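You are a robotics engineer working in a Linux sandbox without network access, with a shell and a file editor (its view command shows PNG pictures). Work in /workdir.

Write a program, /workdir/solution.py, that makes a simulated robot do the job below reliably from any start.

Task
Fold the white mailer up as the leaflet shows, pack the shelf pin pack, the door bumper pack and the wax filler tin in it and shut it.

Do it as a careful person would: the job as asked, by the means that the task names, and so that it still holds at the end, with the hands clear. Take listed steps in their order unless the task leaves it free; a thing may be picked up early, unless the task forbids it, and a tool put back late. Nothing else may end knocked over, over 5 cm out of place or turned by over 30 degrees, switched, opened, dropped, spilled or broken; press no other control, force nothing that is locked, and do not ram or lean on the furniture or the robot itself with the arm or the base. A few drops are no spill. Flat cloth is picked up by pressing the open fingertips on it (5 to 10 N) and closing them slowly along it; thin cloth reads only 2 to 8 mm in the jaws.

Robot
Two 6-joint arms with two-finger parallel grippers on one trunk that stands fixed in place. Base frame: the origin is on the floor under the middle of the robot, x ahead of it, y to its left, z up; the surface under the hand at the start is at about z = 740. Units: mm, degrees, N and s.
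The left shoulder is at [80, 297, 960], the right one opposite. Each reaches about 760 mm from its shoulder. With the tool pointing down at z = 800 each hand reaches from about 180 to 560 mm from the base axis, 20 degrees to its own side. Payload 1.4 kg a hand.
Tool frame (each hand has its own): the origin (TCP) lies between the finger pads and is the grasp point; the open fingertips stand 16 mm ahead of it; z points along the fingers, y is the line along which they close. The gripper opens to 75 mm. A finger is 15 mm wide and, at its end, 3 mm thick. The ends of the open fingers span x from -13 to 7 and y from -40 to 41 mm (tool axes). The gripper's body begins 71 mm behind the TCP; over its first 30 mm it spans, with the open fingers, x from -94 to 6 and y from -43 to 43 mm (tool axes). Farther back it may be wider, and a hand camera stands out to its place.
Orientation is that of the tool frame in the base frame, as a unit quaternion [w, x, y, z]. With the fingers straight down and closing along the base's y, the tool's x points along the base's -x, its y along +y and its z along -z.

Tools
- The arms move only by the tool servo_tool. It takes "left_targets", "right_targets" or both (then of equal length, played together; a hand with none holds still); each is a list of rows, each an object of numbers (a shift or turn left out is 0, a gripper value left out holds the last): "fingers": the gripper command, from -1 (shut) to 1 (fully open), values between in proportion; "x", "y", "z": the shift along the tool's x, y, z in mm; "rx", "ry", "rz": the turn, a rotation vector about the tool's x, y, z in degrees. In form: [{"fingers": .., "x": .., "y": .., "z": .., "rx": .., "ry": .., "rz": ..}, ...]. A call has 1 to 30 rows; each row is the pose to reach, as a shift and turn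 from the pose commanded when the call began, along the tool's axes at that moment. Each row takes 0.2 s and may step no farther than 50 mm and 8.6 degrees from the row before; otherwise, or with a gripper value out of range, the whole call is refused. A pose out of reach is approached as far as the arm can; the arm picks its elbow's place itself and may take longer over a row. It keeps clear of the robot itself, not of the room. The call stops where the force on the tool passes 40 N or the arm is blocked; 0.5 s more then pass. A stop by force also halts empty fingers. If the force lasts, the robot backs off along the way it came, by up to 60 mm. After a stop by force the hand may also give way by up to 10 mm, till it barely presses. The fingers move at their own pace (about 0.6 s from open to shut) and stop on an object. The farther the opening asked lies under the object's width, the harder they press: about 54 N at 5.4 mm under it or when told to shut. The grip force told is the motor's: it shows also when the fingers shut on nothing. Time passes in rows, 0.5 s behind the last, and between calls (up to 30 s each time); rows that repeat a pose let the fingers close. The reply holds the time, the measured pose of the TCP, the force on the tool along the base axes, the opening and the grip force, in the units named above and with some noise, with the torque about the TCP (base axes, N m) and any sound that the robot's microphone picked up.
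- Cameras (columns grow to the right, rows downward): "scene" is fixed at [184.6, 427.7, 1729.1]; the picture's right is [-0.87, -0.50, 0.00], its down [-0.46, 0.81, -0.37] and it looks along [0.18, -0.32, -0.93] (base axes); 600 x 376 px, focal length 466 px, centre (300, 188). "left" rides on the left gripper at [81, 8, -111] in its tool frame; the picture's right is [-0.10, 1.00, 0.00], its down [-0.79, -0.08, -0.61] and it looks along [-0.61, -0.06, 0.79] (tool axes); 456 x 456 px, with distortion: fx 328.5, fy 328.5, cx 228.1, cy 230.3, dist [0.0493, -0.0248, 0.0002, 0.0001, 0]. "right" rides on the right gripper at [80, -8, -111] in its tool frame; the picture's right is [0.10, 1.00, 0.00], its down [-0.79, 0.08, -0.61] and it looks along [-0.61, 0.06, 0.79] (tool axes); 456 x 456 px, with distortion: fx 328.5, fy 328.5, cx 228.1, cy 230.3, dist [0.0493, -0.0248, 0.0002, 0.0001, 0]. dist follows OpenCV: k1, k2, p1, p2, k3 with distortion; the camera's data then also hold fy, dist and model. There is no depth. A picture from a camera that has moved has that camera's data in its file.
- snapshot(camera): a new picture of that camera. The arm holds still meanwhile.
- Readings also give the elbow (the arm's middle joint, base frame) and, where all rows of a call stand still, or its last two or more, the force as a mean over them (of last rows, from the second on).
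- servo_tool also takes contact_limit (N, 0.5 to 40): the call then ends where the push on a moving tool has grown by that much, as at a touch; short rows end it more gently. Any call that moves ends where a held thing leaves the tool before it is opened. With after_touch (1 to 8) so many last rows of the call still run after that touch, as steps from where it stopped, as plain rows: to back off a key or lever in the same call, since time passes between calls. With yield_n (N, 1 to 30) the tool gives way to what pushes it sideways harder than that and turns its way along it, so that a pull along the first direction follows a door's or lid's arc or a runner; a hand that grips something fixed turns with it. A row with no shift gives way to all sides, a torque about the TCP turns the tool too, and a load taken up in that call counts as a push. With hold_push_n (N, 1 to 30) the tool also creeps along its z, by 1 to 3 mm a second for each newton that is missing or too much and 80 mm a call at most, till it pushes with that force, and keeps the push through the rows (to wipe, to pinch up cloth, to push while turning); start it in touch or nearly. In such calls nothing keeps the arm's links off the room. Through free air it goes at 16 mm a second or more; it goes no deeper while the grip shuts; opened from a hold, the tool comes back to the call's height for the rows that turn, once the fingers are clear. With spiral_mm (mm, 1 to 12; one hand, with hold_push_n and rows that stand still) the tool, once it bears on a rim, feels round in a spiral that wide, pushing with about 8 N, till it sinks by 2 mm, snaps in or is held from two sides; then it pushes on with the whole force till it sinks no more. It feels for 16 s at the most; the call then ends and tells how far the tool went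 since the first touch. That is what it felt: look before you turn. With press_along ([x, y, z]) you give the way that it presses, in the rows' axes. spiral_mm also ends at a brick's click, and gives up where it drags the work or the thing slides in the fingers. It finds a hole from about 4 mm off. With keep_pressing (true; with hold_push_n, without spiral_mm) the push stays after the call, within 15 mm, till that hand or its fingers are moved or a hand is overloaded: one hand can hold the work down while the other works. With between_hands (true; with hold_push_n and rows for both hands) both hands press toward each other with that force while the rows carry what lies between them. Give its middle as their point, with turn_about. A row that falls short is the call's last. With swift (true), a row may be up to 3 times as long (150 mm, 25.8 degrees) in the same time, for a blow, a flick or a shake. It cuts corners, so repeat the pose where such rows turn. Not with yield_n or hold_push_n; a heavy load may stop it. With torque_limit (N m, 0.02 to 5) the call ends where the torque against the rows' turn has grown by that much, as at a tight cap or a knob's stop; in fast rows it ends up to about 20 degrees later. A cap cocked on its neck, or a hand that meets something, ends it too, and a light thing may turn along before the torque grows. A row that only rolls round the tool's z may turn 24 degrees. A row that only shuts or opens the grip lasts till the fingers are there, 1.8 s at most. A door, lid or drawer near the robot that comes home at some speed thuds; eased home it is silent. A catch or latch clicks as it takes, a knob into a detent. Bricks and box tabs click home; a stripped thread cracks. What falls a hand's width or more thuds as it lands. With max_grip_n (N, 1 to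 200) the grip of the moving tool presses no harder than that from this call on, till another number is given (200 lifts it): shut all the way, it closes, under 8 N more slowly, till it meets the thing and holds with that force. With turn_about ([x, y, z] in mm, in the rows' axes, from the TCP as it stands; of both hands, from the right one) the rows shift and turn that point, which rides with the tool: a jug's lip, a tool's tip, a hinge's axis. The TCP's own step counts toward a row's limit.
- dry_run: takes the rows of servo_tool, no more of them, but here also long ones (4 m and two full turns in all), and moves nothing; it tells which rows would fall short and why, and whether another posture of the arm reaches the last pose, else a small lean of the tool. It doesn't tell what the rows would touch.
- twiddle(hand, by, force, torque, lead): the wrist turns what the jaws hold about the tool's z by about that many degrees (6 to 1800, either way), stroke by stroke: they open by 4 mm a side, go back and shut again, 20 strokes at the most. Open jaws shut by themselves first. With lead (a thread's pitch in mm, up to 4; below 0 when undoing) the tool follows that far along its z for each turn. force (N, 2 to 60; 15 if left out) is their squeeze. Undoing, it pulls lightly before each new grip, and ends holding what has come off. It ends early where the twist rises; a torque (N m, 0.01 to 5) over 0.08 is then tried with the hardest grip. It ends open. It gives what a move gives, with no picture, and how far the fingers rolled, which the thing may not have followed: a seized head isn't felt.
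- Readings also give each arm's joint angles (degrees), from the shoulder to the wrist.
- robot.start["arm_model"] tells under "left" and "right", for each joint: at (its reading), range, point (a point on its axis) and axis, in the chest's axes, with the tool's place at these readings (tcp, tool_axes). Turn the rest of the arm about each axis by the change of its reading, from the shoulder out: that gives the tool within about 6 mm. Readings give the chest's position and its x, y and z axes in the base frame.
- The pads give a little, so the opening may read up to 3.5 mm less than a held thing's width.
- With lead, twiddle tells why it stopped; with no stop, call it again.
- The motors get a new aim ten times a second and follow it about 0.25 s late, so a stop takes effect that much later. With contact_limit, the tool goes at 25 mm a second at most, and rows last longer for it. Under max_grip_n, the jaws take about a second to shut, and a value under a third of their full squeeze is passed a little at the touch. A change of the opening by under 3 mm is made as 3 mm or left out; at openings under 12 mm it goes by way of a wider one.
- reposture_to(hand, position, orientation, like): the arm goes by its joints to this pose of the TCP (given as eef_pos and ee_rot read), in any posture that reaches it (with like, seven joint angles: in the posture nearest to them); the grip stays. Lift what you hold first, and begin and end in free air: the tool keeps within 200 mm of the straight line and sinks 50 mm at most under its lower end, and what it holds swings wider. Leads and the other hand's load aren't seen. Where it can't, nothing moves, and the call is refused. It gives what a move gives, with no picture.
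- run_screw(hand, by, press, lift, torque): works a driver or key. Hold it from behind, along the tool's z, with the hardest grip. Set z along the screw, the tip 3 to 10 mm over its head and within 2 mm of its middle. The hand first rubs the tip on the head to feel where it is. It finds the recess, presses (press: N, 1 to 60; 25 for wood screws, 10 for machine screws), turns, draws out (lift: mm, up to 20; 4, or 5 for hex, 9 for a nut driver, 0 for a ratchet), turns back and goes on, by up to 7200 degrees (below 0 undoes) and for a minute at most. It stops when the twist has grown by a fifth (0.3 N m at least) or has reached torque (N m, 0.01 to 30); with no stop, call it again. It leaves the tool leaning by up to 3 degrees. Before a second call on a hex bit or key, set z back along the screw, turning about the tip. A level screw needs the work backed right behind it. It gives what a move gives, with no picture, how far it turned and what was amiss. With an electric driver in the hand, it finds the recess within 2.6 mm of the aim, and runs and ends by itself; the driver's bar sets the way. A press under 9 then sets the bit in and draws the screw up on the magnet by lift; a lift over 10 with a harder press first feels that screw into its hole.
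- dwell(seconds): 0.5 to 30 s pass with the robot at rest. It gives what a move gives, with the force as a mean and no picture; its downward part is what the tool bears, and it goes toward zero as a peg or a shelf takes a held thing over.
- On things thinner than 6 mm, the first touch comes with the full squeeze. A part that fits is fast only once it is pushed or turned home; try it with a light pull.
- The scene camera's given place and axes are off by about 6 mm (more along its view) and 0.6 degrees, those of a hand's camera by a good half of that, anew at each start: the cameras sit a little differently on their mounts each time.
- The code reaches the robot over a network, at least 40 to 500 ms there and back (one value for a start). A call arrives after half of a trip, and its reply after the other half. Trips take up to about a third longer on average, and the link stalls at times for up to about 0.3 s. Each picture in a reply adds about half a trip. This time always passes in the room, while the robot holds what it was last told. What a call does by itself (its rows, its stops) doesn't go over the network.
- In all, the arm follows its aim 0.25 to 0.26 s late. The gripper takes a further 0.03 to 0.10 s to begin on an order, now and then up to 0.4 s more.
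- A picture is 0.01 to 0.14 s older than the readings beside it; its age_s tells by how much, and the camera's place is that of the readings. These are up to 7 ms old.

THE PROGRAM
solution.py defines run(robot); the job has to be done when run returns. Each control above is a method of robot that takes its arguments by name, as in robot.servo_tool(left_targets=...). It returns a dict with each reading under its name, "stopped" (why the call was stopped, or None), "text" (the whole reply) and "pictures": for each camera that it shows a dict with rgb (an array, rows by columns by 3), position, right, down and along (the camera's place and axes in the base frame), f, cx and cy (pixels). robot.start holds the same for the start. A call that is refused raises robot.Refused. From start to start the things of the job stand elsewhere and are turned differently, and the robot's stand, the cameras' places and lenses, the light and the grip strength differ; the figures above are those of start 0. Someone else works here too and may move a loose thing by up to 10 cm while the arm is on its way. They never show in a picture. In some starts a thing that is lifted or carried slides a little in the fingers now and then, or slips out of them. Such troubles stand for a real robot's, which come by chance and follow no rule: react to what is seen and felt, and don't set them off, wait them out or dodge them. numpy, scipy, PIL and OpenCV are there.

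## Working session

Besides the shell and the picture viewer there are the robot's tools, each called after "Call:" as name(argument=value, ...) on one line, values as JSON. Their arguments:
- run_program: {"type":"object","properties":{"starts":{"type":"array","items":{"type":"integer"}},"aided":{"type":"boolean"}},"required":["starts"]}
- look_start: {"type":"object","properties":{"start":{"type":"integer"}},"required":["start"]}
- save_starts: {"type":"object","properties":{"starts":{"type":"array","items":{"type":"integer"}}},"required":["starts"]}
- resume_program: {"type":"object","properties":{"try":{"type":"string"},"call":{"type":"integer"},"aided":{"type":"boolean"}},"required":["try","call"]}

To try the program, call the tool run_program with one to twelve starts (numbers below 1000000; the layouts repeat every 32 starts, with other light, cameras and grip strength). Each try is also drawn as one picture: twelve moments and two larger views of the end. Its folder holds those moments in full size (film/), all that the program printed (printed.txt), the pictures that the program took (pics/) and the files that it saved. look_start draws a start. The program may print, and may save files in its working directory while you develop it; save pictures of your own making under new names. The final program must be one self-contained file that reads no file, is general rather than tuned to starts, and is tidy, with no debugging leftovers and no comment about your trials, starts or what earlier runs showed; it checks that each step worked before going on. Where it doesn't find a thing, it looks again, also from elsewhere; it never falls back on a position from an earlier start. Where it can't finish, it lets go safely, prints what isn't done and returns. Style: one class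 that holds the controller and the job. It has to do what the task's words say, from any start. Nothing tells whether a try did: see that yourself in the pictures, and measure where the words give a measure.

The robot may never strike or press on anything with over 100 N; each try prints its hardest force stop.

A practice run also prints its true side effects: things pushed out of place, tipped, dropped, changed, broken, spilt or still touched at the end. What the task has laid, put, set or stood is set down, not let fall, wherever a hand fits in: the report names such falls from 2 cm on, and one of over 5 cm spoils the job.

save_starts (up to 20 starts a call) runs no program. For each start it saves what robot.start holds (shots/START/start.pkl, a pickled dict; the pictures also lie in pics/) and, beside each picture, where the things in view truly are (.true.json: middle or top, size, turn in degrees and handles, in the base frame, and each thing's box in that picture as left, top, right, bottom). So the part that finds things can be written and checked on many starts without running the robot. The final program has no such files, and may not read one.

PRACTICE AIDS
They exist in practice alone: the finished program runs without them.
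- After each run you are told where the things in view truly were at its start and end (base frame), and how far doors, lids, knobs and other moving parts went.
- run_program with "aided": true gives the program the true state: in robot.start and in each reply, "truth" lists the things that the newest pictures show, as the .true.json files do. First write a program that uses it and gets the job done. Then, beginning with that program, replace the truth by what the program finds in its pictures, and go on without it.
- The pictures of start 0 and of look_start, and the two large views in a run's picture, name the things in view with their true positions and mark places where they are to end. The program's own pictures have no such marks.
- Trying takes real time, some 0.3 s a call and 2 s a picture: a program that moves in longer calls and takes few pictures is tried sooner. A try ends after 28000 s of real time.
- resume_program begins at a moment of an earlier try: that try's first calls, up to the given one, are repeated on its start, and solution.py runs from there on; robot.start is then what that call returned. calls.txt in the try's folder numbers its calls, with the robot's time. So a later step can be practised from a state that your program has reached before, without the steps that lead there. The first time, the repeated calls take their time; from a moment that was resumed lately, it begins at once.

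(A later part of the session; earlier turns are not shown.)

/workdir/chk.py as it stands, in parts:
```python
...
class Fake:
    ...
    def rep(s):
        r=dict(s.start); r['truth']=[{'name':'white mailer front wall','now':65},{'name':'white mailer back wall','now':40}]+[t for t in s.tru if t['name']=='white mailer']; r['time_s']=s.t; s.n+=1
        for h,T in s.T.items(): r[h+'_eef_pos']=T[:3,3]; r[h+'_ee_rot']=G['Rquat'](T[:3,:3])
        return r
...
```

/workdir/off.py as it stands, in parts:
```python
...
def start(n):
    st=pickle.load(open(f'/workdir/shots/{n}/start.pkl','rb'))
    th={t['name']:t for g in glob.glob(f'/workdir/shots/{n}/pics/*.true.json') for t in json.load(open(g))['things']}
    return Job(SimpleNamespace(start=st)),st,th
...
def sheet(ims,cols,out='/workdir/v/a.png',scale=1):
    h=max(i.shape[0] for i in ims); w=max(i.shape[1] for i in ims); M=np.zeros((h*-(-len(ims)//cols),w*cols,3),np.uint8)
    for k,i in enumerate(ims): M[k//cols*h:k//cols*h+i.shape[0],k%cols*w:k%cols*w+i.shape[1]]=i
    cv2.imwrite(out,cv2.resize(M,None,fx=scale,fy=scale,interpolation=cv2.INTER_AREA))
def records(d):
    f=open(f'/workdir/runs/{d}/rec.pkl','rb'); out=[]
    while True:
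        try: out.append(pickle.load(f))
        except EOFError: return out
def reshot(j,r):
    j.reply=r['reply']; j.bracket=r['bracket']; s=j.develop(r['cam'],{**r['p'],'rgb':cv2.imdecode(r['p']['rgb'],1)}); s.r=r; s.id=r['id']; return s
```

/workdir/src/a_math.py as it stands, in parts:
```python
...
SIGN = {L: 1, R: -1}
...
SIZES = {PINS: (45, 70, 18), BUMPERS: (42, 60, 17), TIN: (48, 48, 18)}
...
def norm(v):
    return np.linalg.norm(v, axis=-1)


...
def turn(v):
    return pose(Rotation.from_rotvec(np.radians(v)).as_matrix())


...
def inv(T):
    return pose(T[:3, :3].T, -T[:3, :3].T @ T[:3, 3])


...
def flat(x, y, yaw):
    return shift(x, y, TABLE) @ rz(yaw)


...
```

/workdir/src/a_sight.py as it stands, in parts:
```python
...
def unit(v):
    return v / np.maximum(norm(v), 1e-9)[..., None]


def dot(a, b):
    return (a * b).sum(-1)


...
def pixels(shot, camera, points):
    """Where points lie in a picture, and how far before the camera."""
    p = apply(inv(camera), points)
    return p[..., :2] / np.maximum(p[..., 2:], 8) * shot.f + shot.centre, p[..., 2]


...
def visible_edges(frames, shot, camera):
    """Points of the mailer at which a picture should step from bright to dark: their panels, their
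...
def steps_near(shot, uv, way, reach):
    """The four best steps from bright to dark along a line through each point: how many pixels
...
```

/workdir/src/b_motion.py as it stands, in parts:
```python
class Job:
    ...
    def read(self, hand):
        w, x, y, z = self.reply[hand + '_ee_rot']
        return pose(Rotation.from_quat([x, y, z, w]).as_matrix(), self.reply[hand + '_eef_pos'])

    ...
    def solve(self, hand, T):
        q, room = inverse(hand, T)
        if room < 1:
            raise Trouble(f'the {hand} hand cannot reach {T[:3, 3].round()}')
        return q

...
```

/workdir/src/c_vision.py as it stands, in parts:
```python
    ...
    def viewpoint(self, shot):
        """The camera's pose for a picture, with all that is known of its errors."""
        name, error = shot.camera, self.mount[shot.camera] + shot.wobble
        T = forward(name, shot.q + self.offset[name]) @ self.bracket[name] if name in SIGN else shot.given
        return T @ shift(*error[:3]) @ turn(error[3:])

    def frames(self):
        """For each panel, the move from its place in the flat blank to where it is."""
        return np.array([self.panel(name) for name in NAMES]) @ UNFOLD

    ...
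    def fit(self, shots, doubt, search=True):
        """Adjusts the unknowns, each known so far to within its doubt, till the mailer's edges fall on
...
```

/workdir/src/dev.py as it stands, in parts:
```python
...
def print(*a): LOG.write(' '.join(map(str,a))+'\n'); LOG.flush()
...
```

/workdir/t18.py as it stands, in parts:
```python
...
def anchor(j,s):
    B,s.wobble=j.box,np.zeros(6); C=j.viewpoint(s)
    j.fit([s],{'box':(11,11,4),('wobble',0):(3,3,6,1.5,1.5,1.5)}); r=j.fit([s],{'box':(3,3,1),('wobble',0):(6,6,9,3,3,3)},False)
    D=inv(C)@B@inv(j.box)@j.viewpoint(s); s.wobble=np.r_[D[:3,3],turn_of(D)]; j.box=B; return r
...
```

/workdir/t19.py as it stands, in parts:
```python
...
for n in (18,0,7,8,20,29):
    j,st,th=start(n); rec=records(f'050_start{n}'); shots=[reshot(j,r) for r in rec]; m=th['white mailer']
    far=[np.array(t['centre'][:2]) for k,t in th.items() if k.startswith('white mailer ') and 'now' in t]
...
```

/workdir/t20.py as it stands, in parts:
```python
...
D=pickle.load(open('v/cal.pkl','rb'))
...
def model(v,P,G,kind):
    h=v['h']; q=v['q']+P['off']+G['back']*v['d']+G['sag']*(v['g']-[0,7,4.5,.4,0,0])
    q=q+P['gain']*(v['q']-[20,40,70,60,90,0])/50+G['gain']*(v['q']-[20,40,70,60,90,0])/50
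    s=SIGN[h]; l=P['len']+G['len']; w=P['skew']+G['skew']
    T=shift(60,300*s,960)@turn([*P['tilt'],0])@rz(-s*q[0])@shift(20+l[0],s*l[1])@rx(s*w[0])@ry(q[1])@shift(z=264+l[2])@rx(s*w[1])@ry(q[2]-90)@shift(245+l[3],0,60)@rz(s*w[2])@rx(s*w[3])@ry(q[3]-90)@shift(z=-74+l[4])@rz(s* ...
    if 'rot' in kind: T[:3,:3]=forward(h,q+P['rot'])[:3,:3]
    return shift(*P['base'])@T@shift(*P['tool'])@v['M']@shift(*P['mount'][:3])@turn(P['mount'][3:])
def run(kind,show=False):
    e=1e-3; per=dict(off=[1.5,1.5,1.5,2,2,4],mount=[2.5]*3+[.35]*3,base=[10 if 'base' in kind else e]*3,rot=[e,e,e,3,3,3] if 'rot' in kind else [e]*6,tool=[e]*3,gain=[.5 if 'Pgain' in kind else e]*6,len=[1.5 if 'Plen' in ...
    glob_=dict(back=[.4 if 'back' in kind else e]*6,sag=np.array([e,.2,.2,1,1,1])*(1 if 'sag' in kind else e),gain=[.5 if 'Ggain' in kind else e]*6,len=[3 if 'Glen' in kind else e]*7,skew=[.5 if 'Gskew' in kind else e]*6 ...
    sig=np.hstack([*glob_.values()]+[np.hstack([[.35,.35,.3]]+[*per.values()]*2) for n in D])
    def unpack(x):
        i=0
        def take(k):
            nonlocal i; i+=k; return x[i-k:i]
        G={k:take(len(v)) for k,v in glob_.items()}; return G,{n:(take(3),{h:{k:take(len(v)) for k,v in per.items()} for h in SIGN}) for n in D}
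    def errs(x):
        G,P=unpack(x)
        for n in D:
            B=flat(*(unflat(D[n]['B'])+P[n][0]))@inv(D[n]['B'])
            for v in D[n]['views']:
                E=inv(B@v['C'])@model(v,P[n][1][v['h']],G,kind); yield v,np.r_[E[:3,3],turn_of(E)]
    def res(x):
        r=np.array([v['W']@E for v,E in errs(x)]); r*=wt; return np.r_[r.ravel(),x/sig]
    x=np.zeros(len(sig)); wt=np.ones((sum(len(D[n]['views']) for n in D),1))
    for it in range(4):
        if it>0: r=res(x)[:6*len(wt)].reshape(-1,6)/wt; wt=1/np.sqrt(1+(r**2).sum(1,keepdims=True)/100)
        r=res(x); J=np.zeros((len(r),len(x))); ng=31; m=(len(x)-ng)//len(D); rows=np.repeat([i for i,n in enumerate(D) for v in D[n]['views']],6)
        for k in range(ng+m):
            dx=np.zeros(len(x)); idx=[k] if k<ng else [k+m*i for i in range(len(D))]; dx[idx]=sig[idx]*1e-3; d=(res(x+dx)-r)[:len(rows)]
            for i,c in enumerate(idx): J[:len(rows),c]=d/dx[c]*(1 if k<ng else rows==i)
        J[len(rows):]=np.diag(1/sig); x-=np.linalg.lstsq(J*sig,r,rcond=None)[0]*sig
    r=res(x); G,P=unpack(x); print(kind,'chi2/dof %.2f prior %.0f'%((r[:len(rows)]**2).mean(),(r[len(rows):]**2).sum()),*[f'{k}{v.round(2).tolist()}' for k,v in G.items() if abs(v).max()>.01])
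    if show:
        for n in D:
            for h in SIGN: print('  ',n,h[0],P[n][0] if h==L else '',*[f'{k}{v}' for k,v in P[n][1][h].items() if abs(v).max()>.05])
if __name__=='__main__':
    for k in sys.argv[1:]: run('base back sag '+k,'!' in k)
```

```bash
cd /workdir && python3 - <<'E'
s=open('t20.py').read()
s=s.replace("skew=[.5 if 'Gskew' in kind else e]*6)","skew=[.5 if 'Gskew' in kind else e]*6,scale=[2 if 'scale' in kind else e]*2,tilt=[1 if 'Gtlt' in kind else e]*2)")
s=s.replace("ng=31","ng=35").replace("turn([*P['tilt'],0])","turn([*(P['tilt']+G['tilt']*[s,1]),0])")
s=s.replace("E=inv(B@v['C'])@","C=v['C'].copy(); o=D[n]['B'][:3,3]+[0,0,3]; C[:3,3]=o+(C[:3,3]-o)*(1+G['scale'][[0,0,1]]/100)\n                E=inv(B@C)@")
open('t20.py','w').write(s)
E
(python3 t20.py scale Gtlt 'scale Gtlt' > /tmp/a.txt &  python3 t20.py 'scale tilt' 'scale tilt Plen Gskew!' >/tmp/b.txt; wait; cat /tmp/a.txt /tmp/b.txt | sed 's/gain.*len/len/')
python3 - <<'E'
from off import *
# blank scale from the true middles of the panels
r={}
for n in range(32):
    j,st,th=start(n); c=np.array(th['white mailer']['centre'][:2])
    for k,t in th.items():
        if k.startswith('white mailer ') and 'now' in t: r.setdefault(k[13:].replace('left ','').replace('right ',''),[]).append(norm(np.array(t['centre'][:2])-c))
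print({k:(round(np.mean(v),1),len(v)) for k,v in r.items()}); print([t for k,t in th.items() if k in('white mailer','white mailer tuck flap','white mailer right inner wall','white mailer front wall')])
E
```

```text
base back sag scale chi2/dof 1.74 prior 121 back[-0.15, -0.05, -0.0, -0.04, -0.07, -0.04] sag[-0.0, 0.06, -0.15, 0.34, 0.3, 1.52] scale[1.35, 1.27]
base back sag Gtlt chi2/dof 1.50 prior 122 back[-0.16, -0.03, -0.02, -0.06, -0.08, -0.04] sag[0.0, 0.06, 0.06, 0.21, 1.28, 1.9] tilt[-0.08, -0.96]
base back sag scale Gtlt chi2/dof 1.04 prior 109 back[-0.14, -0.05, 0.01, -0.04, -0.08, -0.04] sag[0.0, 0.06, -0.05, 0.37, 0.82, 1.07] scale[1.13, 1.18] tilt[0.05, -0.75]
base back sag scale tilt chi2/dof 0.89 prior 136 back[-0.14, -0.05, -0.0, -0.05, -0.08, -0.05] sag[-0.0, 0.06, -0.08, 0.36, 0.62, 0.85] scale[1.15, 1.22]
base back sag scale tilt Plen Gskew! chi2/dof 0.74 prior 152 back[-0.15, -0.04, 0.0, -0.06, -0.07, -0.05] sag[0.0, 0.05, -0.09, 0.33, 0.64, 0.48] skew[0.06, 0.09, -0.03, -0.05, 0.04, 0.04] scale[1.12, 1.16]
   18 l [ 0. -0. -0.] off[-0.7 -0.2  0.4 -0.7 -1.3  5.1] mount[ 1.   0.   0.3  0.1 -0.1 -0.2] base[-1.9  2.  -2.3] len[-1.5  0.4  0.7 -0.3 -1.4 -0.7 -0.9] tilt[ 0.2 -0.6]
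   18 r  off[ 0.1 -0.3  0.6 -0.9 -1.  -2.5] mount[-1.2  2.9 -3.3  0.1 -0.1 -0. ] base[-0.2 -1.   0.3] len[ 0.1  0.3  0.7 -0.3 -0.9 -0.6 -0.9] tilt[-0.3 -0.5]
   0 l [-0.   0.  -0.1] off[-0.1 -0.1  0.5 -0.8 -1.8 -0.6] mount[ 1.9  5.8 -6.1 -0.1  0.1 -0. ] base[-1.6  1.6 -3.9] len[-0.1  1.1  0.5  0.1  0.4 -0.2 -0.4] tilt[-0.  -0.8]
   0 r  off[-1.2  0.9 -1.   4.1 -3.9  1.5] mount[-1.1 -1.8 -2.6  0.2 -0.1  0. ] base[10.1 -6.3 -1.8] len[ 0.3  0.5  0.4 -1.  -0.6  0.4 -0.5] tilt[-0.7 -0.6]
   7 l [-0.   0.  -0.1] off[-0.8 -0.4  0.2  4.5 -0.8 -2.1] mount[-1.7  2.9 -1.2  0.3  0.2  0.3] base[22.9 -4.7 -7.7] len[-1.2 -0.8 -0.9 -1.2  2.3 -2.8  1.5] tilt[-0.2  0. ]
   7 r  off[ 0.7  0.3 -0.3  3.6  2.1 -1. ] mount[ 0.7 -5.4 -2.2 -0.3  0.2  0.1] base[13.6  1.7 -1.7] len[ 0.4 -0.1 -0.2  0.6  0.1 -0.3  1.3] tilt[ 0.1 -0.5]
   8 l [ 0.   0.  -0.1] off[-0.7  0.1  0.1 -3.3 -1.9 -1.2] mount[ 1.2  1.5  2.6 -0.1  0.1  0. ] base[-15.9  -2.4  -1.4] len[-0.3 -0.1  0.  -0.6  0.1 -0.8  2.2] tilt[ 0.3 -0.8]
   8 r  off[ 0.2  0.4  0.1 -2.1  0.  -0.8] mount[-1.6 -1.9  2.3 -0.3 -0.2 -0.1] base[-5.5 -0.7 -0.3] len[-0.1 -0.7  0.1 -0.3  0.2 -0.4  0.6] tilt[-0.  -0.7]
   20 l [ 0.  0. -0.] off[-0.4 -0.1  0.2 -1.2  0.3  0.4] mount[ 0.5  2.4 -1.   0.2  0.3  0.2] base[-6.7 -1.5 -4.2] len[ 0.5 -0.6 -0.2 -0.8  0.6 -0.4 -1.5] tilt[ 0.1 -0.6]
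   20 r  off[ 0.2  0.1 -0.2 -0.3 -0.3 -1.1] mount[ 0.1 -3.2 -6.3 -0.   0.1  0. ] base[-1.6 -2.5 -3.3] len[ 0.4 -0.2  0.7  0.3  0.6 -0.1  0. ] tilt[-0.  -0.5]
   29 l [-0.  0. -0.] off[-0.2  0.2 -0.6  1.  -1.1  1.8] mount[-0.5  5.5  5.9 -0.1  0.2  0.2] base[ 2.2  3.5 -4.7] len[-1.4 -0.2  0.4 -0.1 -0.8 -1.   0.4] tilt[ 0.1 -0.5]
   29 r  off[-0.8  0.2  0.4  1.4 -1.9  3. ] mount[-0.6 -0.5  1.  -0.3  0.2  0.2] base[ 3.5 -4.2 -0.7] len[ 0.4 -0.3  0.3  0.6 -0.3  1.   0.6] tilt[-0.3 -0.7]
{'front wall': (np.float64(93.6), 29), 'front ear': (np.float64(149.6), 54), 'inner wall': (np.float64(197.1), 35), 'outer wall': (np.float64(126.1), 52), 'wall top': (np.float64(161.8), 43), 'back wall': (np.float64(94.2), 22), 'back ear': (np.float64(149.7), 24), 'lid wing': (np.float64(215.3), 6), 'lid': (np.float64(186.3), 3)}
[{'name': 'white mailer', 'centre': [365.0, 203.0, 741.0], 'size': [186.0, 123.0, 3.0], 'yaw': -77.0, 'tilt': 0, 'foot_top_z': [740.0, 743.0], 'box': [107, 0, 320, 179]}, {'name': 'white mailer front wall', 'centre': [274.0, 182.0, 741.0], 'moves': 'turns', 'axis': [-0.22, 0.98, 0.0], 'pivot': [305.0, 189.0, 741.0], 'now': 0.0, 'shut_open': [90.0, 0.0], 'box': [72, -1, 295, 73]}]
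```

```bash
cd /workdir && cat > t21.py <<'E'
from off import *
from t18 import anchor
for n in (18,0,7,8,20,29):
    j,st,th=start(n); rec=records(f'050_start{n}'); shots=[reshot(j,r) for r in rec]; m=th['white mailer']
    j.box=flat(*m['centre'][:2],m['yaw']); A={h:np.zeros((5,5)) for h in SIGN}; b={h:np.zeros(5) for h in SIGN}
    for s in shots[2:-1]:
        anchor(j,s); d={('wobble',0):np.array([60,60,60,20,20,20.])}; j.fit([s],d,False)
        C=j.viewpoint(s); o,P,g=visible_edges(j.frames(),s,C); uv=pixels(s,C,P)[0]; w=unit(g@C[:3,:2]); of,cl,fr=steps_near(s,uv,w,6)
        k=fr&(abs(of[:,0])<1.2)&(cl[:,0]>.5)&(P[:,2]>742.5); e=uv-s.centre
        J=np.c_[g,np.cross(P-C[:3,3],g),dot(w,e)/100,dot(w,e)*dot(e,e)/s.f**2/100,w,np.ones(len(w))][k]; H=J.T@J; y=J.T@of[k,0]
        K=H[6:,:6]@np.linalg.inv(H[:6,:6]); A[s.camera]+=H[6:,6:]-K@H[:6,6:]; b[s.camera]+=y[6:]-K@y[:6]
    for h in SIGN: print(n,h[0],round(st['pictures'][h]['f'],1),'df% dk1% cx cy bias',np.linalg.solve(A[h],b[h]).round(2).tolist(),(.3*np.sqrt(np.diag(np.linalg.inv(A[h])))).round(2).tolist())
E
python3 t21.py
```

```text
18 l 328.5 df% dk1% cx cy bias [0.2, -0.02, 0.1, -0.54, -0.07] [0.11, 0.08, 0.12, 0.39, 0.01]
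18 r 328.5 df% dk1% cx cy bias [0.09, -0.03, 0.15, -0.15, -0.07] [0.07, 0.08, 0.13, 0.38, 0.01]
0 l 328.5 df% dk1% cx cy bias [0.08, -0.12, -0.11, -0.54, -0.06] [0.17, 0.09, 0.16, 0.56, 0.01]
0 r 328.5 df% dk1% cx cy bias [0.1, -0.14, -0.42, -0.0, -0.14] [0.1, 0.09, 0.14, 0.43, 0.01]
7 l 328.5 df% dk1% cx cy bias [0.33, 0.11, -0.4, -0.89, -0.0] [0.12, 0.09, 0.15, 0.42, 0.01]
7 r 328.5 df% dk1% cx cy bias [0.16, 0.03, 0.24, 0.31, -0.12] [0.1, 0.09, 0.15, 0.43, 0.01]
8 l 328.5 df% dk1% cx cy bias [-0.32, -0.21, -0.11, -1.41, -0.1] [0.12, 0.08, 0.15, 0.51, 0.01]
8 r 328.5 df% dk1% cx cy bias [0.01, -0.06, 0.22, -0.05, -0.14] [0.09, 0.08, 0.14, 0.44, 0.01]
20 l 328.5 df% dk1% cx cy bias [0.68, 0.07, 0.12, 0.54, -0.01] [0.14, 0.07, 0.12, 0.51, 0.01]
20 r 328.5 df% dk1% cx cy bias [0.21, -0.07, 0.03, 0.12, -0.15] [0.12, 0.09, 0.17, 0.52, 0.01]
29 l 328.5 df% dk1% cx cy bias [0.38, -0.15, -0.36, 1.17, -0.05] [0.12, 0.08, 0.11, 0.46, 0.01]
29 r 328.5 df% dk1% cx cy bias [-0.18, 0.16, 0.21, -2.46, -0.12] [0.07, 0.08, 0.12, 0.59, 0.01]
```

```bash
cd /workdir && python3 - <<'E'
s=open('t20.py').read()
s=s.replace("run('base back sag '+k,'!' in k)","run(k,'!' in k)")
open('t20.py','w').write(s)
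E
(python3 t20.py 'rot back sag scale Gtlt' 'base rot back sag scale Gtlt' 'base back scale Gtlt tilt' > /tmp/a.txt &  python3 t20.py 'base back Glen Gtlt tilt' 'base back Ggain Gtlt tilt' 'base back sag Ggain Glen Gtlt tilt' >/tmp/b.txt; wait; cat /tmp/a.txt /tmp/b.txt )
```

```text
rot back sag scale Gtlt chi2/dof 2.26 prior 264 back[-0.16, -0.07, 0.05, 0.01, -0.08, -0.04] sag[-0.0, 0.06, 0.04, 0.26, 0.59, 2.14] scale[0.94, 1.47] tilt[0.27, -0.44]
base rot back sag scale Gtlt chi2/dof 1.03 prior 123 back[-0.15, -0.05, 0.02, -0.04, -0.06, -0.05] sag[0.0, 0.06, -0.07, 0.27, 0.4, 1.45] scale[1.2, 1.24] tilt[0.08, -0.68]
base back scale Gtlt tilt chi2/dof 1.05 prior 133 back[-0.15, -0.02, -0.0, -0.07, -0.11, -0.05] scale[1.28, 0.69] tilt[0.17, -0.63]
base back Glen Gtlt tilt chi2/dof 0.99 prior 151 back[-0.15, -0.03, -0.01, -0.08, -0.11, -0.05] len[-1.92, 0.27, -1.81, -2.73, -0.34, -1.94, 0.15] tilt[0.22, -0.53]
base back Ggain Gtlt tilt chi2/dof 0.92 prior 127 back[-0.13, -0.04, 0.01, -0.05, -0.07, -0.05] gain[-0.28, -0.18, -0.56, -0.48, -0.43, 0.02] tilt[0.01, -0.84]
base back sag Ggain Glen Gtlt tilt chi2/dof 0.82 prior 126 back[-0.13, -0.07, -0.02, -0.07, -0.08, -0.06] sag[-0.0, 0.06, -0.17, 0.67, 0.39, 0.1] gain[-0.13, -0.24, -0.25, 0.1, -0.23, 0.03] len[1.55, 0.27, -1.59, -1.76, 0.61, -2.05, 0.23] tilt[0.05, -0.77]
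```

```bash
cd /workdir
cat > t22.py <<'E'
from off import *
ims=[]
for n in (0,7,20,29,18,8):
    j,st,th=start(n); rec=records(f'050_start{n}')
    for name in SIZES:
        if name not in th: continue
        got=[]
        for r in rec[1:-1]:
            s=reshot(j,r); uv,d=pixels(s,j.viewpoint(s),np.array(th[name]['centre']))
            if (uv>25).all() and (uv<s.size-25).all() and s.free[int(uv[1]),int(uv[0])]: got.append((d,s,uv))
        got.sort(key=lambda g:g[0])
        for d,s,uv in got[:2]+got[-1:]:
            k=int(65*s.f/d); ims.append(cv2.resize(cv2.getRectSubPix(np.clip(s.rgb[...,::-1],0,255).astype(np.uint8),(2*k,2*k),tuple(map(float,uv))),(190,190),interpolation=cv2.INTER_CUBIC))
sheet(ims,9)
E
python3 t22.py
```

```text
(no output)
```

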